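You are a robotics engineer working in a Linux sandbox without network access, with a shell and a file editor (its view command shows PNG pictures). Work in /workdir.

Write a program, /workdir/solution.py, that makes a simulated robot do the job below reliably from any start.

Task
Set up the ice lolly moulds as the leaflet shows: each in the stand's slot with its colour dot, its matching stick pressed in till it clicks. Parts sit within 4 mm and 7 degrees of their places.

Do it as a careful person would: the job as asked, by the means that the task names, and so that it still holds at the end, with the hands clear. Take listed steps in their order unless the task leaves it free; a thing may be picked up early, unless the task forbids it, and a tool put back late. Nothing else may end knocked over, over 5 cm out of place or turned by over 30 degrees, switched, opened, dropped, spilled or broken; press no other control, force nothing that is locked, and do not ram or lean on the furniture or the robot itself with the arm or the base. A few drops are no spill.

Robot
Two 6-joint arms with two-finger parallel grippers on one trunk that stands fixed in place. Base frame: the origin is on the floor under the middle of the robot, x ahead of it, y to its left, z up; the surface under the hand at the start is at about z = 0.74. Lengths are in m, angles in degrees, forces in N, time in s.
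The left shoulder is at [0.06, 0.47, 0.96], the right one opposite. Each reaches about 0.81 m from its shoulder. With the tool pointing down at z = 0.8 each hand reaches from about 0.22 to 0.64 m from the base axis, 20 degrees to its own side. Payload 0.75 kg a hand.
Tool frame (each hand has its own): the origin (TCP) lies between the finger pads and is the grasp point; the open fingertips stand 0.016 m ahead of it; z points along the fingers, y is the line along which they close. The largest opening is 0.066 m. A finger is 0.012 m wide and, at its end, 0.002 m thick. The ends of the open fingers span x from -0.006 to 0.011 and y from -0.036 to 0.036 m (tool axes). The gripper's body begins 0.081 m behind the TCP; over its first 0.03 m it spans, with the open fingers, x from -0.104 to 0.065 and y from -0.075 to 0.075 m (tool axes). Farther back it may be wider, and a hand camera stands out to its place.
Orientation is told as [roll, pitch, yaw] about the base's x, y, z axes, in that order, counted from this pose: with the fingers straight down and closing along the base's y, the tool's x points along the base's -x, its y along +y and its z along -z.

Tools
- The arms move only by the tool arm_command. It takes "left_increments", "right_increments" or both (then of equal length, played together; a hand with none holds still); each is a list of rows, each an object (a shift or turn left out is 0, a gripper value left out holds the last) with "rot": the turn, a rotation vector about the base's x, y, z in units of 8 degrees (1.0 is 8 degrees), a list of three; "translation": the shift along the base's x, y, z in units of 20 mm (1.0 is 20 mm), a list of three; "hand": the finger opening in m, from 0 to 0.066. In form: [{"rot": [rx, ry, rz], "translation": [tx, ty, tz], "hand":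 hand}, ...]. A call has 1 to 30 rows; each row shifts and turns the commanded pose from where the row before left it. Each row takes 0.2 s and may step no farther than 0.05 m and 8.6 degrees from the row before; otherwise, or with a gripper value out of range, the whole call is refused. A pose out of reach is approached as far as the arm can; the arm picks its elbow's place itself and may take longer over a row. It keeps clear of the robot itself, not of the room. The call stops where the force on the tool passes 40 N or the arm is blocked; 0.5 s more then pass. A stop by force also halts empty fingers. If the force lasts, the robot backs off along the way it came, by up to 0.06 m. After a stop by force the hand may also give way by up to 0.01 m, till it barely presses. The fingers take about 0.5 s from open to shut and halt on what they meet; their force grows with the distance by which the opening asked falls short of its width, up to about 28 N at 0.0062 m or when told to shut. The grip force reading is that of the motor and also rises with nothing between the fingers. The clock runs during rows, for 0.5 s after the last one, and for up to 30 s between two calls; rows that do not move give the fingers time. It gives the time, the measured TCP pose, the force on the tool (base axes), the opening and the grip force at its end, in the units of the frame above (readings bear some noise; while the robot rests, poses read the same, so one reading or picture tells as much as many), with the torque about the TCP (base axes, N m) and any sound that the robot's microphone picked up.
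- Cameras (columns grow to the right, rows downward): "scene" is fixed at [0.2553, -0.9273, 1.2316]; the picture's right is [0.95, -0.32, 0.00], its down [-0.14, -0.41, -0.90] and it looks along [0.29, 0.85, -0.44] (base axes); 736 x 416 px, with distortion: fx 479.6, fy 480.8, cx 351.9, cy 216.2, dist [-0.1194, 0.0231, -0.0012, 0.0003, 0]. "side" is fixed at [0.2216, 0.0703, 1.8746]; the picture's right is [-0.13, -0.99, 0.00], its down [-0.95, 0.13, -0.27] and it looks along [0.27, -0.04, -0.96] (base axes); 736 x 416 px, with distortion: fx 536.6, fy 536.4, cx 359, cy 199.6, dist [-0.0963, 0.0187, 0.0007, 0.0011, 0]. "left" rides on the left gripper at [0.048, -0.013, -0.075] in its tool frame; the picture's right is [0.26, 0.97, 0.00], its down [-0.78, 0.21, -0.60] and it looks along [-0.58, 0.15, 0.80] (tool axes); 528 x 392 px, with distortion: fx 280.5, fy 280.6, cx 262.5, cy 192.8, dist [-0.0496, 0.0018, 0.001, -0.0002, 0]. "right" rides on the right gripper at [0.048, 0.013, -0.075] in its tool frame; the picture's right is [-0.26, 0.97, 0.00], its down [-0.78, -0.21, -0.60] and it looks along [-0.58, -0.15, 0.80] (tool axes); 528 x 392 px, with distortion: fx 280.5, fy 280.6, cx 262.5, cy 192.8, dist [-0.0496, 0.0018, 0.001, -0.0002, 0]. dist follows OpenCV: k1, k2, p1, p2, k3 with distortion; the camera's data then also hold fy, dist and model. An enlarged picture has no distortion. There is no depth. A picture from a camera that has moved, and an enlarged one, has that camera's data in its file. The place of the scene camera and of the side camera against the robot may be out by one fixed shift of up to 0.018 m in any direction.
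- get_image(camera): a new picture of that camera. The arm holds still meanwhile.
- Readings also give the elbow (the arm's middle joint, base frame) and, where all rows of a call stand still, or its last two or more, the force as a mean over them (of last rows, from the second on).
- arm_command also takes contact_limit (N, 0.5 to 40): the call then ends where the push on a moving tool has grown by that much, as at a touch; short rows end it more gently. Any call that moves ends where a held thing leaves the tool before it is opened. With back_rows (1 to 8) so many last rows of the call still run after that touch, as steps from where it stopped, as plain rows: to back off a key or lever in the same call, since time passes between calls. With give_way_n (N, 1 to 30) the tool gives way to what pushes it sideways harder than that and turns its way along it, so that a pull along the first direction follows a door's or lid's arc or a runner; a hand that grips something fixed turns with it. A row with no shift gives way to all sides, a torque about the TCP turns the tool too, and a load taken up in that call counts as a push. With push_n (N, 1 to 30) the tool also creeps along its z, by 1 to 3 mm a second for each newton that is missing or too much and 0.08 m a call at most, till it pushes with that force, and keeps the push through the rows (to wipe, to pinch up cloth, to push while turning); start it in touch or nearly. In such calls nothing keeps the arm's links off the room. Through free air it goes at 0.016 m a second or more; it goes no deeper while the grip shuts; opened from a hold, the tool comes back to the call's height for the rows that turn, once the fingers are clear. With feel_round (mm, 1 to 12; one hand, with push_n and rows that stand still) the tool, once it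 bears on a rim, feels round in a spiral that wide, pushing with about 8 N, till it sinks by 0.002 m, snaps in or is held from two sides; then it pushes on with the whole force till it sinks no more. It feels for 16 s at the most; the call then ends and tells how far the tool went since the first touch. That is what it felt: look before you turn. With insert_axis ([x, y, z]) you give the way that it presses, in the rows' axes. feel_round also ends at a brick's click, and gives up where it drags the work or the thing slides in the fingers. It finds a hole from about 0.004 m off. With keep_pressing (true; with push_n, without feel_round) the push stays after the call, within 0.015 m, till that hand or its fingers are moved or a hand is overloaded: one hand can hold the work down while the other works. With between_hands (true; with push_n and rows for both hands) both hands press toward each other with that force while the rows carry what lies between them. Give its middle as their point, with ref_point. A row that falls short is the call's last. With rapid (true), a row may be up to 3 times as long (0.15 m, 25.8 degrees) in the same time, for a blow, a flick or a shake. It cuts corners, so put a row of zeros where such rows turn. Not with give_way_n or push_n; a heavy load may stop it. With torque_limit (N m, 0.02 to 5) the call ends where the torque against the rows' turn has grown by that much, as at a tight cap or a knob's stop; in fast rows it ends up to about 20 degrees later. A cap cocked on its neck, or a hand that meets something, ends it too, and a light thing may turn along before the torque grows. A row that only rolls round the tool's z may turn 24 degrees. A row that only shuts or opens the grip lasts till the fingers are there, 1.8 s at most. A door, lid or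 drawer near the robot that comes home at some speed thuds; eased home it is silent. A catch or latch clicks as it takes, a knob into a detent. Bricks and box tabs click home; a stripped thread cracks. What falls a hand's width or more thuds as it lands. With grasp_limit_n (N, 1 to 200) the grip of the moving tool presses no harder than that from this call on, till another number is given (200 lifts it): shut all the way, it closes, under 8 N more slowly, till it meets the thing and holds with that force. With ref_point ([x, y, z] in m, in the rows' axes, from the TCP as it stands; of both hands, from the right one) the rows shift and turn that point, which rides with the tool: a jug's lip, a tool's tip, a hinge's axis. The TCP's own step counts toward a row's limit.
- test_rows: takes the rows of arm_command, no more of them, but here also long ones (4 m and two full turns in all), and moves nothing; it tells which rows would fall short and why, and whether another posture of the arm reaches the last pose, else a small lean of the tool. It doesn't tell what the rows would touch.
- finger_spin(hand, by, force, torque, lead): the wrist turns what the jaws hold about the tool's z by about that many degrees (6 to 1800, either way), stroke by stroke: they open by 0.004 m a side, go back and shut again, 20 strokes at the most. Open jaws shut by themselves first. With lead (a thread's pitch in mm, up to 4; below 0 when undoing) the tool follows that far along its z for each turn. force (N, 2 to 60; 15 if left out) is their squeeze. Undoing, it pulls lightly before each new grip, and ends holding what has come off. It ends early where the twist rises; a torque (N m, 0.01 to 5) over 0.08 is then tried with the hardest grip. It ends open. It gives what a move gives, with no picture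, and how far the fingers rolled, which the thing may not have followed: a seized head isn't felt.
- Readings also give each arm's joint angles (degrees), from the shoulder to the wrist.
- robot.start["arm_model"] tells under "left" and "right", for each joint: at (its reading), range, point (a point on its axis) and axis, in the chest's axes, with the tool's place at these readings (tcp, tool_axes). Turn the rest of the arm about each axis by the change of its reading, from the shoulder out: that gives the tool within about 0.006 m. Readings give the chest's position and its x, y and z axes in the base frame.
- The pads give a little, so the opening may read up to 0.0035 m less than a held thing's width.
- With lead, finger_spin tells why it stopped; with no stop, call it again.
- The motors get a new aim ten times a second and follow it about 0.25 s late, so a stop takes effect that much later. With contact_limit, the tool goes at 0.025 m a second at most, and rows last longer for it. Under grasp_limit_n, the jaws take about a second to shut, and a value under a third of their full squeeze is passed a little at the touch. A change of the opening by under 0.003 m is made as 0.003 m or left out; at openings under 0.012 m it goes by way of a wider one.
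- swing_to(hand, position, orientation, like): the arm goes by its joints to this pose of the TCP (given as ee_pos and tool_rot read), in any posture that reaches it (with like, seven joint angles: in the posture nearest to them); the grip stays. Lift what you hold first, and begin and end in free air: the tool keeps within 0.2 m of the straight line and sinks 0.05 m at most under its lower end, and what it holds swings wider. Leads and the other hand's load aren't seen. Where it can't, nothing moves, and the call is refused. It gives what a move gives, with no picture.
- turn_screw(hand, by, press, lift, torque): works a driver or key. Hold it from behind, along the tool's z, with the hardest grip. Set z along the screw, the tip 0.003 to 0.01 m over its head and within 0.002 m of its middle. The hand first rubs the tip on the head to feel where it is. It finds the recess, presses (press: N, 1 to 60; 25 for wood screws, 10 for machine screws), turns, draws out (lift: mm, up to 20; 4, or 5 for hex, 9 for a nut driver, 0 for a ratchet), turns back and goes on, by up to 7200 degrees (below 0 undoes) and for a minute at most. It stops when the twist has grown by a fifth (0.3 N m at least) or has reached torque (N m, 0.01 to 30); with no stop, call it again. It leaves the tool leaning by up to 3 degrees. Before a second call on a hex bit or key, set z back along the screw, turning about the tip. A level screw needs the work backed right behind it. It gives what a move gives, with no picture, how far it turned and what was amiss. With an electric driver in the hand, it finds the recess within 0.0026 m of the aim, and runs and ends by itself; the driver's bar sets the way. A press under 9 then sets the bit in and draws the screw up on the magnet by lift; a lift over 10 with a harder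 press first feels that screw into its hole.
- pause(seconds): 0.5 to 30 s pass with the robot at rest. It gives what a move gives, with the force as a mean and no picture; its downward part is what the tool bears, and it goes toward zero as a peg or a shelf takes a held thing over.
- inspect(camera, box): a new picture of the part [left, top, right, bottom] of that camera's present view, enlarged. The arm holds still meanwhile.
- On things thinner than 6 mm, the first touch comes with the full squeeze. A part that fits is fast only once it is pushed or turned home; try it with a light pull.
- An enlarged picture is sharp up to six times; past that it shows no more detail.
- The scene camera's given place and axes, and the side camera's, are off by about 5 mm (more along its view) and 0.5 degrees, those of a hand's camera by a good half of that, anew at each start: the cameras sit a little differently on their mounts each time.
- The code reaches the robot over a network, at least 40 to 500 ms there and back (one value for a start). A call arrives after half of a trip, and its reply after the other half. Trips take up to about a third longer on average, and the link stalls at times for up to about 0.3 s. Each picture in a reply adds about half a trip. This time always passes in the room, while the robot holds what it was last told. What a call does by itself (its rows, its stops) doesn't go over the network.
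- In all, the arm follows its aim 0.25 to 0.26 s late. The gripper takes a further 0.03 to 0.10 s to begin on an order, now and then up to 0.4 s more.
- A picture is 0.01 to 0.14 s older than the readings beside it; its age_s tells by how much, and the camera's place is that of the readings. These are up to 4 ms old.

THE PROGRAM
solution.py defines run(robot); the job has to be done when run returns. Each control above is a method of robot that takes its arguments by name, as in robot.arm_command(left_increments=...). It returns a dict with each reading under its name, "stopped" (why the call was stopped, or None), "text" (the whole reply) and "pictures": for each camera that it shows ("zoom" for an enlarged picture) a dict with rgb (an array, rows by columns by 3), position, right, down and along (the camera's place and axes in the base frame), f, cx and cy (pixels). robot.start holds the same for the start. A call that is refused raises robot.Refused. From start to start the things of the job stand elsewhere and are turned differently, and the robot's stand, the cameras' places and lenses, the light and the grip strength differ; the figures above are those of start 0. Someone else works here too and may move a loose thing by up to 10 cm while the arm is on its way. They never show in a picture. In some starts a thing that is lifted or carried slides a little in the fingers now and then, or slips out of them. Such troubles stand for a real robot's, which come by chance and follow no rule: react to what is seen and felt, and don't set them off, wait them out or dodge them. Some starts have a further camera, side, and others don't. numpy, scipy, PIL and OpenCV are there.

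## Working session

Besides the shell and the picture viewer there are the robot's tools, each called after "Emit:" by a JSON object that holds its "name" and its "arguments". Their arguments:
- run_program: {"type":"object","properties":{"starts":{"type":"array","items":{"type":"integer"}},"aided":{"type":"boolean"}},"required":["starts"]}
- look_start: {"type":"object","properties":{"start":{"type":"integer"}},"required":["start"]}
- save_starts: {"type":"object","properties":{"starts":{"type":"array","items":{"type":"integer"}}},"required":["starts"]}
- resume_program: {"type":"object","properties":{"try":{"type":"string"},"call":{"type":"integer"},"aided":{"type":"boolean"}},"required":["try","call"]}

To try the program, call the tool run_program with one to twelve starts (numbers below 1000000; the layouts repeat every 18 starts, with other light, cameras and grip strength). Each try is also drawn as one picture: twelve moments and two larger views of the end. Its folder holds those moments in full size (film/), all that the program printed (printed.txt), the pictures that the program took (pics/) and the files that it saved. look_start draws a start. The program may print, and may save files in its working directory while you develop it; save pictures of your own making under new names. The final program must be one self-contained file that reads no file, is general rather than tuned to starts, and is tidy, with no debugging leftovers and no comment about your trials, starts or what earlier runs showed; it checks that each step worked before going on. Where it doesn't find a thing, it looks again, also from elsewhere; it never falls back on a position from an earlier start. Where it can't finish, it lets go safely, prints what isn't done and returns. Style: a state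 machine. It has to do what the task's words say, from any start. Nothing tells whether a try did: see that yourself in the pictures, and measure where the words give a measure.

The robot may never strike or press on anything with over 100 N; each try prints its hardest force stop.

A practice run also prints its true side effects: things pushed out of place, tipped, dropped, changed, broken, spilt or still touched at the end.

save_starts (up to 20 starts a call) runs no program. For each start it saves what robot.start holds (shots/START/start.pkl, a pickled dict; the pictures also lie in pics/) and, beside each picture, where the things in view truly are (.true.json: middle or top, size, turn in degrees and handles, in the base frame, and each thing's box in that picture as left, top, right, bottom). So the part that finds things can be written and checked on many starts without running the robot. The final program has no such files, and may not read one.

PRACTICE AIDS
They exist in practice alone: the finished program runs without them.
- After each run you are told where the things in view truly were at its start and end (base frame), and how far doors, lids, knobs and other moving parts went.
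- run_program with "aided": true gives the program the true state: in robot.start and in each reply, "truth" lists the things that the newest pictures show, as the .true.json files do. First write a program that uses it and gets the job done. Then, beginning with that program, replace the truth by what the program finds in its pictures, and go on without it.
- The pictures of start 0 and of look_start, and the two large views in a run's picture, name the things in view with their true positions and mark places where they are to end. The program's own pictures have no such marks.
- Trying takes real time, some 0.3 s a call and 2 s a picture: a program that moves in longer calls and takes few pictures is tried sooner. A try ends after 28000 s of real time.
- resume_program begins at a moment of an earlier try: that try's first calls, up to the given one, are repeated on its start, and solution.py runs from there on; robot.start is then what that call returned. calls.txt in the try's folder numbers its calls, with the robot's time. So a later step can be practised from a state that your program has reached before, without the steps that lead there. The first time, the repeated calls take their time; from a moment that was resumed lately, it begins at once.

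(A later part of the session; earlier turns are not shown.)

```bash
cd /workdir && df -h . | tail -1 && cat resume.txt 2>/dev/null; ls parts; wc -l parts/*.py | tail -1; cat build.py; cat lint.py | head -40
```

```text
/dev/vda        252G   37G   46G  45% /
/workdir/runs/037_start210/state_317.pkl
00_head.py
10_geometry.py
20_arm_model.py
30_shapes.py
40_vision.py
50_arm.py
60_world.py
65_finding.py
70_planner.py
75_travel.py
80_scout.py
90_job.py
  2480 total
import glob,sys
src=''.join(open(f).read() for f in sorted(glob.glob('/workdir/parts/*.py')))
open('/workdir/lib.py','w').write(src)
if len(sys.argv)>1:
    open('/workdir/solution.py','w').write(src+''.join('\n\n'+open(f).read() for f in sys.argv[1:] if f!='final'))
import ast,re,sys,collections
src=open('lib.py').read(); tree=ast.parse(src)
for i,l in enumerate(src.split('\n'),1):
    if len(l)>120: print('long',i,len(l),l.strip()[:60])
loads=collections.Counter()
for n in ast.walk(tree):
    if isinstance(n,ast.Name) and isinstance(n.ctx,ast.Load): loads[n.id]+=1
    if isinstance(n,ast.Attribute) and isinstance(n.ctx,ast.Load): loads[n.attr]+=1
defs=collections.Counter()
for n in tree.body:
    if isinstance(n,(ast.Import,ast.ImportFrom)):
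        for a in n.names:
            if not loads[a.asname or a.name]: print('unused import',a.name)
    if isinstance(n,(ast.FunctionDef,ast.ClassDef)): defs[n.name]+=1
    if isinstance(n,ast.Assign):
        for t in ast.walk(n.targets[0]):
            if isinstance(t,ast.Name):
                defs[t.id]+=1
                if not loads[t.id]: print('unused const',t.id)
print('dups',[k for k,v in defs.items() if v>1])
for n in ast.walk(tree):
    if isinstance(n,(ast.FunctionDef,ast.ClassDef)) and not loads[n.name] and not n.name.startswith('__'): print('unused def',n.name)
    if isinstance(n,ast.Attribute) and isinstance(n.ctx,ast.Store) and not loads[n.attr]: print('unused attr',n.attr)
    if isinstance(n,ast.ClassDef):
        for b in n.body:
            if isinstance(b,ast.AnnAssign) and not loads[b.target.id]: print('unused field',b.target.id)
    if isinstance(n,ast.FunctionDef):
        used={x.id for x in ast.walk(n) if isinstance(x,ast.Name) and isinstance(x.ctx,ast.Load)}
        for a in n.args.args:
            if a.arg not in used and a.arg!='self': print('unused arg',n.name,a.arg)
        for x in ast.walk(n):
            if isinstance(x,ast.Name) and isinstance(x.ctx,ast.Store) and x.id not in used and x.id!='_': print('unused local',n.name,x.id)
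        sh=({a.arg for a in n.args.args}|{x.id for x in ast.walk(n) if isinstance(x,ast.Name) and isinstance(x.ctx,ast.Store)})&set(defs)
        if sh: print('shadows',n.name,sh)
print('no docstring:',[n.name for n in ast.walk(tree) if isinstance(n,(ast.FunctionDef,ast.ClassDef)) and not ast.get_docstring(n) and n.end_lineno-n.lineno>7])
```

```bash
cd /workdir && cp -r parts parts_v6 && python build.py final && python lint.py && md5sum solution.py && sed -n 1,700p solution.py
```

```text
dups []
no docstring: ['__init__', '__init__', '__init__']
3adba61ae834d866a021ede736304c60  solution.py
"""Set up the ice lolly moulds: every mould into the slot with its dot, then every stick pressed home.

The hands' cameras look over the table, and the arms are calibrated on the stand. Each part is then found by fitting
its shape to the pictures, picked up, regrasped on the table or from hand to hand where need be, and put in its place.
Job, at the end of this file, is the state machine that runs these steps and checks each of them.

Lengths are in m unless mm is stated, angles in degrees. Poses are 4 x 4 matrices in the base frame; most functions
also take stacks of them.
"""
import contextlib
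import copy
import itertools
from dataclasses import dataclass, field

import cv2
import numpy as np
from scipy.optimize import least_squares
from scipy.spatial import ConvexHull
from scipy.spatial.transform import Rotation

MM = 1e-3
DEG = np.pi / 180
TABLE = 0.74
HANDS = ("left", "right")
OTHER = {"left": "right", "right": "left"}
SIDE = {"left": 1, "right": -1}
UP = np.array([0.0, 0.0, 1.0])


# ---------------------------------------------------------------- geometry

def about(axis, degrees):
    """Rotation (or a stack of them) about the base axis 0, 1 or 2."""
    angle = np.asarray(degrees, float) * DEG
    R = np.zeros(angle.shape + (3, 3))
    i, j = (axis + 1) % 3, (axis + 2) % 3
    R[..., axis, axis] = 1
    R[..., i, i] = R[..., j, j] = np.cos(angle)
    R[..., j, i] = np.sin(angle)
    R[..., i, j] = -np.sin(angle)
    return R


def pose(R=np.eye(3), p=(0, 0, 0)):
    R, p = np.asarray(R, float), np.asarray(p, float)
    T = np.zeros(np.broadcast_shapes(R.shape[:-2], p.shape[:-1]) + (4, 4))
    T[..., :3, :3], T[..., :3, 3], T[..., 3, 3] = R, p, 1
    return T


def inverse(T):
    R = np.swapaxes(T[..., :3, :3], -1, -2)
    return pose(R, -(R @ T[..., :3, 3:])[..., 0])


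def apply(T, points):
    return np.asarray(points) @ np.swapaxes(T[..., :3, :3], -1, -2) + T[..., None, :3, 3]


def shifted(T, by):
    return pose(T[..., :3, :3], T[..., :3, 3] + by)


def nudged(T, step):
    """T shifted by step[:3] (mm) and turned about its own origin by step[3:] (degrees), in base axes."""
    turn = cv2.Rodrigues(np.asarray(step[3:], float) * DEG)[0]
    return pose(turn @ T[:3, :3], T[:3, 3] + np.asarray(step[:3]) * MM)


def difference(A, B):
    """The step that nudges B onto A."""
    turn = Rotation.from_matrix(A[:3, :3] @ B[:3, :3].T).as_rotvec()
    return np.r_[(A[:3, 3] - B[:3, 3]) / MM, turn / DEG]


def apart(A, B):
    """Distance (mm) and angle (degrees) between two poses."""
    step = difference(A, B)
    return np.linalg.norm(step[:3]), np.linalg.norm(step[3:])


def between(A, B, share):
    return nudged(A, difference(B, A) * share)


def unit(v):
    return v / np.maximum(np.linalg.norm(v, axis=-1, keepdims=True), 1e-12)


def heading(v):
    return np.arctan2(v[..., 1], v[..., 0]) / DEG


def levelled(T, height):
    return pose(about(2, heading(T[:, 0])), (T[0, 3], T[1, 3], height))


def wrapped(degrees):
    return (degrees + 180) % 360 - 180


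def circle(radius, count=16):
    return about(2, np.arange(count) * 360 / count)[:, :, 0] * radius


def belief(shift, turn, axes=np.eye(3), lever=np.zeros(3)):
    """Information matrix of a pose known to within shift (mm) and turn (degrees) along the given axes.
    The shift is that of the point at lever from the pose's origin."""
    information, carry = np.zeros((6, 6)), np.eye(6)
    information[:3, :3] = axes / np.square(shift) @ axes.T
    information[3:, 3:] = axes / np.square(turn) @ axes.T
    carry[:3, 3:] = np.cross(np.eye(3), lever).T * DEG / MM
    return carry.T @ information @ carry


# ---------------------------------------------------------------- the arms' build

UPPER_ARM, UPPER_ARM_BEND = np.hypot(0.30, 0.06), np.arctan2(0.06, 0.30) / DEG
FOREARM, TOOL_LENGTH = 0.30, 0.1997
JOINT_GIVE = np.array([0.13, 0.22, 0.13, 0.75, 0.65, 0.0])  # degrees per N m
POINTING_DOWN = np.diag([-1.0, 1, -1])
WRIST_TO_TOOL = about(1, 90)
WIDE_OPEN = 0.066


def shoulder(hand):
    return np.array([0.06, 0.47 * SIDE[hand], 0.96])


def aim(azimuth, lean, roll=0):
    """Tool leaning from straight down toward the azimuth; at roll 0 the camera is on its under side."""
    return about(2, azimuth) @ about(1, -np.asarray(lean)) @ POINTING_DOWN @ about(2, roll)


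def links(hand, q):
    """Elbow, wrist, tool pose and the six joint axes for joint angles q (degrees, may be a stack)."""
    q, sign = np.moveaxis(np.asarray(q, float), -1, 0), -SIDE[hand]
    swivel = about(2, sign * q[0])
    elbow = shoulder(hand) + (swivel @ about(1, q[1] + UPPER_ARM_BEND))[..., 2] * UPPER_ARM
    forearm = swivel @ about(1, q[1] + q[2] - 90)
    wrist = elbow + forearm[..., 0] * FOREARM
    rolled = forearm @ about(0, sign * q[3])
    R = rolled @ about(1, q[4]) @ about(0, sign * q[5]) @ WRIST_TO_TOOL
    axes = (sign * swivel[..., 2], swivel[..., 1], swivel[..., 1], sign * forearm[..., 0], rolled[..., 1],
            sign * R[..., 2])
    return elbow, wrist, pose(R, wrist + TOOL_LENGTH * R[..., 2]), axes


def tool_pose(hand, q):
    return links(hand, q)[2]


def joints_for(hand, T, bend=1):
    """Joint angles for tool poses with the wrist bent the given way; NaN where out of reach."""
    sign = -SIDE[hand]
    wrist = T[..., :3, 3] - TOOL_LENGTH * T[..., :3, 2] - shoulder(hand)
    reach = np.linalg.norm(wrist, axis=-1)
    swivel, rise = heading(wrist), np.arcsin(wrist[..., 2] / reach) / DEG
    with np.errstate(invalid="ignore"):
        at_shoulder = np.arccos((UPPER_ARM ** 2 + reach ** 2 - FOREARM ** 2) / (2 * UPPER_ARM * reach)) / DEG
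        at_wrist = np.arccos((FOREARM ** 2 + reach ** 2 - UPPER_ARM ** 2) / (2 * FOREARM * reach)) / DEG
    forearm = about(2, swivel) @ about(1, at_wrist - rise)
    M = np.swapaxes(forearm, -1, -2) @ T[..., :3, :3] @ WRIST_TO_TOOL.T
    return np.stack([sign * swivel, 90 - rise - at_shoulder - UPPER_ARM_BEND,
                     at_shoulder + at_wrist + UPPER_ARM_BEND,
                     sign * np.arctan2(bend * M[..., 1, 0], -bend * M[..., 2, 0]) / DEG,
                     bend * np.arccos(np.clip(M[..., 0, 0], -1, 1)) / DEG,
                     sign * np.arctan2(bend * M[..., 0, 1], bend * M[..., 0, 2]) / DEG], -1)


def joints_near(hand, T, q):
    options = [joints_for(hand, T, bend) for bend in (1, -1)]
    return min(options, key=lambda option: np.abs(option - q).max())


def joint_load(hand, q, weights):
    """Torque (N m) on each joint from downward forces: (newtons, last joint that bears it, where it acts)."""
    elbow, wrist, _, axes = links(hand, q)
    origins = (shoulder(hand), shoulder(hand), elbow, wrist, wrist, wrist)
    return np.stack([sum((np.cross(centre - origins[j], -force * UP) * axes[j]).sum(-1)
                         for force, last, centre in weights if last >= j) for j in range(6)], -1)


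def gravity_load(hand, q):
    elbow, wrist, tool, _ = links(hand, q)
    return joint_load(hand, q, ((7.85, 1, 0.3 * shoulder(hand) + 0.7 * elbow), (5.9, 2, 0.45 * elbow + 0.55 * wrist),
                                (8.8, 5, wrist + tool[..., :3, :3] @ [-0.008, 0, 0.09])))


def friction_band(hand, q):
    """Middle and half width (degrees) of the band by which each joint may trail its command."""
    load = gravity_load(hand, q)
    return (np.array([0, -0.2, -0.3, 0, 0, 0]) - load * [0, 0.162, 0, 0.5, 0.4, 0],
            np.array([0.17, 0.5, 0.5, 0.18, 0.24, 0.22]) + np.abs(load) * [0, 0.096, 0, 0.3, 0, 0])


def read_pose(reply, hand):
    turn = Rotation.from_euler("xyz", reply[hand + "_tool_rot"], degrees=True).as_matrix()
    return pose(turn @ POINTING_DOWN, reply[hand + "_ee_pos"])


def read_joints(reply, hand):
    return np.delete(np.array(reply[hand + "_joint angles"], float), 2)


# ---------------------------------------------------------------- the things' shapes (convex pieces, z up)

HUES = {"green": 115, "red": 0, "blue": 217, "yellow": 48, "purple": 275, "orange": 22}
SLOT_PLACES = (np.arange(6) - 2.5) * 0.052
STAND_SIZE = np.array([0.328, 0.084, 0.044])
STAND_TOP = TABLE + STAND_SIZE[2]
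DOT_OFFSET = -0.0323
DOTS = np.c_[SLOT_PLACES, np.full(6, DOT_OFFSET), np.zeros(6)]
STICK_IN_MOULD = pose(p=(0, 0, 0.0325))


def ring(half_x, half_y, z, count=40):
    """A rounded rectangle, sizes in mm."""
    angle = np.arange(count) * 2 * np.pi / count
    c, s = np.cos(angle), np.sin(angle)
    radius = (np.abs(c) ** 5 + np.abs(s) ** 5) ** -0.2
    return np.c_[half_x * radius * c, half_y * radius * s, np.full(count, z)] * MM


def tab(half_x, root, end, radius, bevel):
    """A flat tongue with a rounded end, from root to end (half width, z); sizes in mm."""
    angle, way = np.linspace(0, np.pi / 2, 5), np.sign(end[1] - root[1])
    points = []
    for x, inset in {(half_x, bevel), (half_x - bevel, 0)}:
        y = np.r_[root[0] - inset, end[0] - radius + (radius - inset) * np.cos(angle)]
        z = np.r_[root[1], end[1] - way * (radius - (radius - inset) * np.sin(angle))]
        points += [np.c_[np.full(6, sx * x), sy * y, z] for sx in (1, -1) for sy in (1, -1)]
    return np.vstack(points) * MM


def faces(solid):
    return np.unique(ConvexHull(solid).equations.round(6), axis=0)


RIM, FOOT, FLANGE = ring(15.5, 23.5, 37.5), ring(11.5, 19.5, -37.5), ring(17.8, 25.8, 5)
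MOUTH, INNER_FLOOR = ring(12.7, 20.7, 37.5), ring(10.3, 18.3, -34.5)
SOLIDS = {
    "mould": [np.vstack([RIM, FOOT])],
    "stick": [np.vstack([FLANGE, ring(17.8, 25.8, 8), ring(16.7, 24.7, 9)]),
              np.vstack([ring(12, 20.2, 5), ring(10.7, 19, -1), ring(10, 18, -2)]),
              tab(5, (8.7, 9), (11.5, 46.5), 8.8, 1.2), tab(1.5, (5.2, -2), (5.2, -46.7), 5, 0)],
}
SHAPES = {**SOLIDS, "seated mould": [np.vstack([RIM, ring(13.5, 21.5, 0)])], "seated stick": SOLIDS["stick"][::2]}
FACES = {shape: [faces(solid) for solid in solids] for shape, solids in SHAPES.items()}
CREASES = {"mould": [RIM, FOOT], "stick": [FLANGE], "seated mould": [RIM], "seated stick": [FLANGE]}

FINGER_SECTIONS = ((15.3, -1.2, 8.6, -0.3, 1.5), (-28.7, -16.6, 17.3, 3.8, 21.2), (-50, -25, 29, 5.8, 25.5))


def fingers(opening, sections=FINGER_SECTIONS):
    """Both fingers in the tool frame, from cross sections (z, x from, x to, inner y, outer y) in mm."""
    points = np.array([(x, y, z) for z, *bounds in sections for x in bounds[:2] for y in bounds[2:]]) * MM
    return [(points + [0, opening / 2, 0]) * [1, side, 1] for side in (1, -1)]


PINCH = np.array([3.7, 0, 9]) * MM
HALF_TURN = pose(about(2, [0, 180]))
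RESTS = {"mould": {"upright": np.eye(3), "flat": about(1, 87), "edgewise": about(1, 87) @ about(2, 90),
                   "upside down": about(1, 180)},
         "stick": {"flat": about(1, 109), "propped": about(1, 97), "edgewise": about(1, 114) @ about(2, 90),
                   "blade down": about(1, 72), "leaning": about(1, 52), "upright": np.eye(3)}}


# ---------------------------------------------------------------- pictures and model fitting

def ramp(value, edge, width):
    return np.clip((value - edge) / width + 0.5, 0, 1)


def sample(image, points):
    return cv2.remap(image, points.astype(np.float32), None, cv2.INTER_LINEAR, borderMode=cv2.BORDER_REPLICATE)


def grown(mask, pixels):
    disc = cv2.getStructuringElement(cv2.MORPH_ELLIPSE, (2 * pixels + 1, 2 * pixels + 1))
    return cv2.dilate(mask.astype(np.uint8), disc) > 0


def draw(canvas, outlines, offset=(0, 0)):
    for points in outlines:
        hull = cv2.convexHull(np.clip(points - offset, -2e4, 2e4).astype(np.float32))
        cv2.fillConvexPoly(canvas, np.round(hull * 16).astype(np.int32), 1, shift=4)
    return canvas


def camera_pose(picture):
    u, _, vt = np.linalg.svd(np.array([picture["right"], picture["down"], picture["along"]]).T)
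    return pose(u @ vt, picture["position"])


class Shot:
    """An undistorted picture with the pose of its camera, the solids known to be in the way (screens), and masks
    of what may hide a part (blind) and of what may have its colour without being it (alike)."""

    def __init__(self, picture, gains=(1, 1, 1)):
        self.focal = np.array([picture["f"], picture.get("fy", picture["f"])])
        self.middle = np.array([picture["cx"], picture["cy"]])
        self.size = np.array(picture["rgb"].shape[1::-1])
        K = np.array([[self.focal[0], 0, self.middle[0]], [0, self.focal[1], self.middle[1]], [0, 0, 1]])
        distortion = np.array(picture.get("dist", np.zeros(5)), float)
        maps = cv2.initUndistortRectifyMap(K, distortion, None, K, tuple(map(int, self.size)), cv2.CV_32FC1)
        self.raw = cv2.remap(np.ascontiguousarray(picture["rgb"]), *maps, cv2.INTER_CUBIC,
                             borderMode=cv2.BORDER_REPLICATE)
        self.T, self.screens, self.alike = camera_pose(picture), [], np.zeros(self.raw.shape[:2], bool)
        self.develop(gains)

    def develop(self, gains):
        self.rgb = self.raw.astype(np.float32) / 255 * np.float32(gains)
        self.soft = cv2.GaussianBlur(np.sqrt(self.rgb + 0.02), (0, 0), 0.6)
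        self.hue, self.saturation, self.value = cv2.split(cv2.cvtColor(self.rgb, cv2.COLOR_RGB2HSV))
        wood = (np.abs(self.hue - 32) < 12) & (np.abs(self.saturation - 0.4) < 0.17) & (self.value > 0.25)
        self.wood_saturation = np.clip(np.median(self.saturation[wood]), 0.3, 0.45) if wood.sum() > 3000 else 0.38
        self.blind = (self.value < 0.3) & (self.saturation * self.value < 0.085)
        self.tints = {}

    def local(self, points):
        return (np.asarray(points) - self.T[:3, 3]) @ self.T[:3, :3]

    def project(self, points):
        local = self.local(points)
        return local[..., :2] / np.maximum(local[..., 2:], 0.004) * self.focal + self.middle

    def shows(self, points, border=3):
        pixels = self.project(points)
        inside = (pixels > border) & (pixels < self.size - 1 - border)
        return inside.all(-1) & (self.local(points)[..., 2] > 0.02)

    def on_level(self, pixels, height):
        """Where the rays through the pixels meet the level plane at that height."""
        flat = (np.asarray(pixels) - self.middle) / self.focal
        rays = np.concatenate([flat, np.ones_like(flat[..., :1])], -1) @ self.T[:3, :3].T
        return self.T[:3, 3] + rays * (height - self.T[2, 3]) / np.minimum(rays[..., 2:], -0.02)

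    def ahead(self, solid):
        """What is in front of the camera of a convex solid."""
        depth = self.local(solid)[:, 2:] - 0.01
        front = depth[:, 0] > 0
        share = depth[front, None] / (depth[front, None] - depth[~front])
        cuts = solid[front, None] + share * (solid[~front] - solid[front, None])
        return np.vstack([solid[front], cuts.reshape(-1, 3)])

    def silhouette(self, solids, T=np.eye(4)):
        outlines = [self.project(self.ahead(apply(T, solid))) for solid in solids]
        return draw(np.zeros(self.size[::-1], np.uint8), filter(len, outlines)) > 0

    def tint(self, colour):
< truncated lines 355-423 >
...) & (far > 0), share, 1).min(1)
    return hidden


def in_sight(shot, points):
    return shot.shows(points, 4) & ~screened(shot.T[:3, 3], points, shot.screens, 0.0005)


def lines_of(shot, shape, T):
    """The strung edges of a shape that the shot can show, with their sort: 0 outline, 1 crease, 2 step into shade."""
    eye, outlines = apply(inverse(T), shot.T[None, :3, 3])[0], [outline(shot, T, solid) for solid in SHAPES[shape]]
    creases = [strung(shot, T, loop) for loop in CREASES[shape]]
    lines = np.vstack(outlines + [line[np.abs([depth_in(loop, line[:, 3:5]) for loop in outlines]).min(0) > 2.5]
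                                  for line in creases])
    inner = np.max([depth_in(loop, lines[:, 3:5] + 2 * lines[:, 5:7]) for loop in outlines], 0) > -1.5
    lines = np.c_[lines, inner][~screened(eye, lines[:, :3], FACES[shape], -0.0003)]
    if "mould" in shape and unit(eye - RIM.mean(0))[2] > 0.25:
        mouth, floor = strung(shot, T, MOUTH), strung(shot, T, INNER_FLOOR)
        hollow = np.vstack([mouth, floor[depth_in(mouth, floor[:, 3:5]) > 2.5]])
        lines = np.vstack([lines, np.c_[hollow, np.full(len(hollow), 2)]])
    return lines[in_sight(shot, apply(T, lines[:, :3]))]


def find_edges(shot, image, T, points, normals, reach, least, blind):
    """Look along each normal for the place where image drops, short of what is blind. Rows: point, pixel, normal."""
    inside = shot.shows(apply(T, points), 2)
    points, normals = points[inside], normals[inside]
    if not len(points):
        return np.zeros((0, 7))
    pixels, steps = shot.project(apply(T, points)), np.arange(-reach - 2.5, reach + 2.6, 0.5)
    total = np.cumsum(sample(image, pixels[:, None] + steps[:, None] * normals[:, None]), 1)
    drop, offsets = (2 * total[:, 4:-4] - total[:, :-8] - total[:, 8:]) / 4, steps[4:-4] + 0.25
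    best = np.argmax(np.minimum(drop, 3 * least) * np.exp(-0.5 * (offsets / reach) ** 2) + 0.5 * drop, 1)
    strong = (drop[np.arange(len(best)), best] > least) & (np.abs(offsets[best]) < reach)
    pixels = pixels + offsets[best, None] * normals
    fine = np.arange(-2, 2.1, 0.25)
    colours = sample(shot.rgb, pixels[:, None] + fine[:, None] * normals[:, None])
    slope = np.square(colours[:, 4:] - colours[:, :-4]).sum(-1) ** 2 + 1e-12
    pixels = pixels + (slope @ fine[2:-2] / slope.sum(1))[:, None] * normals
    strong &= ((pixels > 3) & (pixels < shot.size - 4)).all(1)
    hidden = sample(blind.view(np.uint8), pixels[:, None] + np.array([[1.5], [3.5]]) * normals[:, None]).any(1)
    return np.c_[points, pixels, normals][strong & ~hidden]


@dataclass
class Fit:
    """A fitted pose, how well it is known, and how many edge points agree with it."""
    T: np.ndarray
    information: np.ndarray
    support: int
    score: float = 0.0
    length: float = 0.0

    @property
    def gain(self):
        return (2 * self.score - 1) * self.length


def fit_pose(shot, measure, start, prior, reaches, expected=None):
    """Robust fit of a pose to the edges that measure(T, reach) finds, drawn toward the expected pose by prior."""
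    T, information, support = start, np.zeros((6, 6)), 0
    expected = start if expected is None else expected
    for reach in reaches:
        edges = measure(T, reach)
        points, pixels, normals = edges[:, :3], edges[:, 3:5], edges[:, 5:7]
        scale = max(0.6, reach / 4)
        for _ in range(3):
            world = apply(T, points)
            local = shot.local(world)
            depth = np.maximum(local[:, 2:], 0.004)
            error = ((shot.project(world) - pixels) * normals).sum(1)
            across = normals * shot.focal / depth
            pull = np.c_[across, -(across * local[:, :2]).sum(1, keepdims=True) / depth] @ shot.T[:3, :3].T
            J = np.c_[pull * MM, np.cross(world - T[:3, 3], pull) * DEG]
            weight = 1 / (1 + (error / scale) ** 2) / (2.5 * scale) ** 2
            information = J.T @ (J * weight[:, None])
            step = np.linalg.solve(information + prior, -J.T @ (weight * error) - prior @ difference(T, expected))
            T, support = nudged(T, step), int((np.abs(error) < 1.5 * scale).sum())
    return Fit(T, information, support)


def finger_fit(shot, opening):
    """Pose of the tool from its fingers' edges; the shot's camera pose is to be given in the tool frame."""
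    darkness, nothing = -np.log(np.maximum(shot.value, 0.25)), np.zeros_like(shot.blind)

    def measure(T, reach):
        lines = np.vstack([outline(shot, T, finger) for finger in fingers(opening, FINGER_SECTIONS[:2])])
        ends = lines[lines[:, 2] > -0.012]
        return find_edges(shot, darkness, T, ends[:, :3], ends[:, 5:], reach, 0.2, nothing)

    starts = [pose(p=np.array(shift) * MM) for shift in itertools.product((-3, 3), (-2, 2), (0,))]
    return max((fit_pose(shot, measure, start, belief([3] * 3, [0.25] * 3), (12, 8, 5, 3, 3), np.eye(4))
                for start in starts), key=lambda fit: fit.support)


def level_edges(shot, image, T, points, outward, reach, least, blind):
    """find_edges for points on level edges, whose outward directions are given in the thing's frame."""
    pixels = shot.project(apply(T, points))
    along = shot.project(apply(T, points + np.cross(UP, outward) * 1e-4)) - pixels
    normals = unit(along[:, ::-1] * [1, -1])
    normals *= np.sign(((shot.project(apply(T, points + outward * 1e-4)) - pixels) * normals).sum(1))[:, None]
    return find_edges(shot, image, T, points, normals, reach, least, blind)


def rectangle_rim(half_x, half_y, z):
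    """Points round a level rectangle and their outward directions."""
    points, outward = [], []
    for way in np.array([[1.0, 0, 0], [-1, 0, 0], [0, 1, 0], [0, -1, 0]]):
        half = np.array([half_x, half_y, 0])
        along = np.cross(UP, way) * half
        share = np.linspace(-0.94, 0.94, int(np.linalg.norm(along) / 0.003))
        points.append(way * half + share[:, None] * along + z * UP)
        outward.append(np.tile(way, (len(share), 1)))
    return np.vstack(points), np.vstack(outward)


def facing(shot, T, points, outward):
    """Cosine between each outward direction and the way to the camera."""
    return (unit(apply(inverse(T), shot.T[None, :3, 3]) - points) * outward).sum(1)


def dots_in(shot):
    """Small coloured spots on white: (colour, pixel)."""
    found = []
    for colour in HUES:
        count, _, stats, centres = cv2.connectedComponentsWithStats((shot.tint(colour) > 0.5).astype(np.uint8))
        for k in range(1, count):
            width, height, area = stats[k, 2:]
            if 12 < area < 2500 and area > 0.5 * width * height:
                around = centres[k] + circle(1)[None, :, :2] * (np.array([width, height]) / 2 + 2.5)
                if np.median(sample(shot.saturation, around)) < 0.22 and np.median(sample(shot.value, around)) > 0.3:
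                    found.append((colour, centres[k]))
    return found


def dot_row(shot):
    """The stand's row of dots from left to right, if at least three show: (colour, place)."""
    dots, white = dots_in(shot), cv2.GaussianBlur(shot.rgb.min(2), (0, 0), 0.6)
    places = np.array([shot.on_level(pixel, STAND_TOP) for _, pixel in dots]).reshape(-1, 3)

    def neighbours(a, b):
        """Whether they are a slot apart with blank white between them, unlike the leaflet's drawings."""
        pitch = places[b] - places[a]
        if pitch[1] > 0 or abs(np.linalg.norm(pitch) - 0.052) > 0.009 or places[a, 0] > 0.78:
            return False
        gap = places[a] + np.linspace(0.3, 0.7, 11)[:, None, None] * pitch + circle(0.003, 4)
        strip = sample(white, shot.project(gap))
        return strip.min() > max(0.8 * strip.max(), 0.25)

    best = []
    for first, second in itertools.permutations(range(len(dots)), 2):
        row = [first]
        while neighbours(row[-1], second) and dots[second][0] not in [dots[k][0] for k in row]:
            miss = np.linalg.norm(places - (2 * places[second] - places[row[-1]]), axis=1)
            row, second = row + [second], miss.argmin() if miss.min() < 0.007 else second
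        best = max(best, row, key=len)
    return [(dots[k][0], places[k]) for k in best] if len(best) >= 3 else []


def dots_near(shot, order, stand, within):
    """The stand's dots that show about where they should: (place on the stand, pixel)."""
    return [(DOTS[k], pixel) for colour, pixel in dots_in(shot) for k in [order.index(colour)]
            if np.linalg.norm(shot.on_level(pixel, stand[2, 3]) - apply(stand, DOTS)[k]) < within]


def stand_fit(shot, order, start, prior, wide=False):
    """Pose of the stand's top from its dots, slots and edges."""
    white = cv2.GaussianBlur(np.log(shot.rgb.min(2) + 0.08), (0, 0), 0.6)
    plastic = grown(np.maximum.reduce([shot.tint(colour) for colour in HUES]) > 0.5, 1) | shot.blind
    slot = ring(14.95, 22.9, 0)
    into_slot = unit(np.cross(UP, np.roll(slot, -1, 0) - np.roll(slot, 1, 0)))
    slots = np.vstack([slot + [x, 0, 0] for x in SLOT_PLACES])
    into_slots = np.tile(into_slot, (6, 1))
    rim, outward = rectangle_rim(*STAND_SIZE[:2] / 2, 0)

    def measure(T, reach):
        near, far = facing(shot, T, slots, into_slots) < -0.03, facing(shot, T, rim, outward) < -0.03
        edges = [level_edges(shot, white, T, slots[near], into_slots[near], reach, 0.05, plastic),
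                 level_edges(shot, white, T, rim[far], outward[far], reach, 0.05, plastic)]
        for colour, dot in zip(order, DOTS):
            edges.append(level_edges(shot, shot.tint(colour), T, dot + circle(0.0062), circle(1), reach, 0.35,
                                     shot.blind))
        return np.vstack(edges)

    starts = [start]
    if wide:
        pairs = dots_near(shot, order, start, 0.045)
        if len(pairs) >= 2:
            points, pixels = map(np.array, zip(*pairs))
            drawn = np.linalg.cholesky(prior).T
            step = least_squares(lambda x: np.r_[(shot.project(apply(nudged(start, x), points)) - pixels).ravel(),
                                                 drawn @ x], np.zeros(6), loss="soft_l1").x
            hinge = nudged(start, step) @ pose(p=(0, DOT_OFFSET, 0))
            starts += [hinge @ pose(about(0, tip)) @ pose(p=(0, -DOT_OFFSET, 0)) for tip in (-3, 0, 3)]
    return max((fit_pose(shot, measure, T, prior, (6, 4, 3, 2.5), start) for T in starts), key=lambda fit: fit.support)


def evidence(shot, colour, blind):
    """Per pixel: 1 for the colour, 0 where it may be hidden, -1 where it is plainly absent."""
    tint = shot.own(colour)
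    return tint - (1 - tint) * np.where(blind | shot.alike | (shot.value > 0.97), 0.05, 1).astype(np.float32)


def hiding(shot, colour):
    """Pixels behind which a part of that colour may go on unseen."""
    others = np.maximum.reduce([shot.tint(name) for name in HUES if name != colour]) > 0.5
    return shot.blind | others


def match_lines(shot, colour, cover, lines, reach):
    """For each strung point: how far out its likeliest edge lies (NaN for none), whether the picture bears the point
    out (1), does not (0) or shows the colour running on past it (-1), and whether it is hidden."""
    pixels, normals, sort = lines[:, None, 3:5], lines[:, None, 5:7], lines[:, 7].astype(int)
    steps = np.arange(-reach - 1.5, reach + 1.6, 0.5)
    across, along = pixels + steps[:, None] * normals, 1.2 * normals[..., ::-1] * [1, -1]
    one, two = sample(shot.soft, across + along), sample(shot.soft, across - along)
    rise = ((one + two)[:, 4:] - (one + two)[:, :-4]) / 4
    slopes, skew = np.linalg.norm(rise, axis=-1), np.linalg.norm(one - two, axis=-1)[:, 3:-3] / 2.4
    before, slope, after, offsets = slopes[:, :-2], slopes[:, 1:-1], slopes[:, 2:], steps[3:-3]
    tints = sample(shot.tint(colour), across)
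    inside, either = tints[:, :-6], np.maximum(tints[:, :-6], tints[:, 6:])
    outside = tints[:, 6:] * (1 - sample(shot.alike.view(np.uint8), across[:, 6:]))
    likely = np.choose(sort[:, None], [(0.35 + 0.65 * inside) * (1 - 0.85 * outside), 0.6 * either,
                                       (0.35 + 0.65 * either) * (rise.sum(-1)[:, 1:-1] > 0)])
    peak = (slope >= before) & (slope > after) & (slope > 0.006) & (skew < 0.7 * slope)
    merit = peak * likely * slope / (slope + 0.03) * np.exp(-0.5 * (offsets / reach) ** 2)
    best = np.arange(len(lines)), merit.argmax(1)
    offset = offsets[best[1]] + (after - before)[best] / np.maximum(2 * slope - before - after, 1e-9)[best] / 4
    colour_ends = (inside - tints[:, 6:] > 0.7) & (sort[:, None] == 0)
    borne_out = ((merit > 0.03) | colour_ends)[:, np.abs(offsets) <= 1].any(1)
    leak = (sort == 0) & (outside[:, -4:].min(1) > 0.5)
    found = merit[best] > 0.03
    covered = sample(cover, pixels + ((offset * found)[:, None] + [-2.5, 2.5])[..., None] * normals) > 0.5
    hidden = np.choose(sort, [covered[:, 0] & (inside.max(1) < 0.5), covered.any(1), False])
    return np.where(found, offset, np.nan), np.where(leak, -1, borne_out), hidden


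def part_fit(shot, shape, colour, start, prior, reaches, cover, expected=None):
    """Fit a part's edges. The score tells what share of them the picture bears out, and length is theirs in mm."""
    tint = shot.tint(colour)
    cover = (cover & (tint < 0.5)).astype(np.float32)

    def measure(T, reach):
        lines = lines_of(shot, shape, T)
        if not len(lines):
            return lines
        offset, _, hidden = match_lines(shot, colour, cover, lines, reach)
        lines[:, 3:5] += offset[:, None] * lines[:, 5:7]
        return lines[np.isfinite(offset) & ~hidden]

    fit = fit_pose(shot, measure, start, prior, reaches, expected)
    lines, face = lines_of(shot, shape, fit.T), shot.silhouette(SHAPES[shape], fit.T) & (cover < 0.5)
    if len(lines) and face.any():
        _, verdicts, hidden = match_lines(shot, colour, cover, lines, 2)
        weight = np.where(lines[:, 7] == 1, 0.5, 1) * ~hidden
        fit.score = weight @ verdicts / max(weight.sum(), 10) * min(0.4 + 1.2 * tint[face].mean(), 1)
        fit.length = weight.sum() * 2.5 * shot.local(fit.T[:3, 3])[2] / shot.focal[0] / MM
    return fit


def best_fit(shot, shape, colour, starts, prior, cover, expected=None):
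    """The best of the fits from each start, looking both close to it and widely round it."""
    return max((part_fit(shot, shape, colour, start, prior, reaches, cover, expected) for start in starts
                for reaches in ((4, 3, 2, 2), (16, 12, 8, 6, 4, 3, 2, 2))), key=lambda fit: fit.gain)


# ---------------------------------------------------------------- calibrated arms

class Setback(Exception):
    """A step did not work; the state machine tries it anew."""


class Stopped(Setback):
    """A move ended early: on a touch, or because the held part left the fingers."""


class Arm:
    """One arm. Poses given and returned are true ones; joint angles are those that the motors read."""

    ERROR_SPREAD = np.array([1.5, 1, 1, 2.5, 2, 3, 4, 4, 3, 0.4, 0.4, 0.7, 0.7, 0.7, 0.3, 0.3, 0.3])
```

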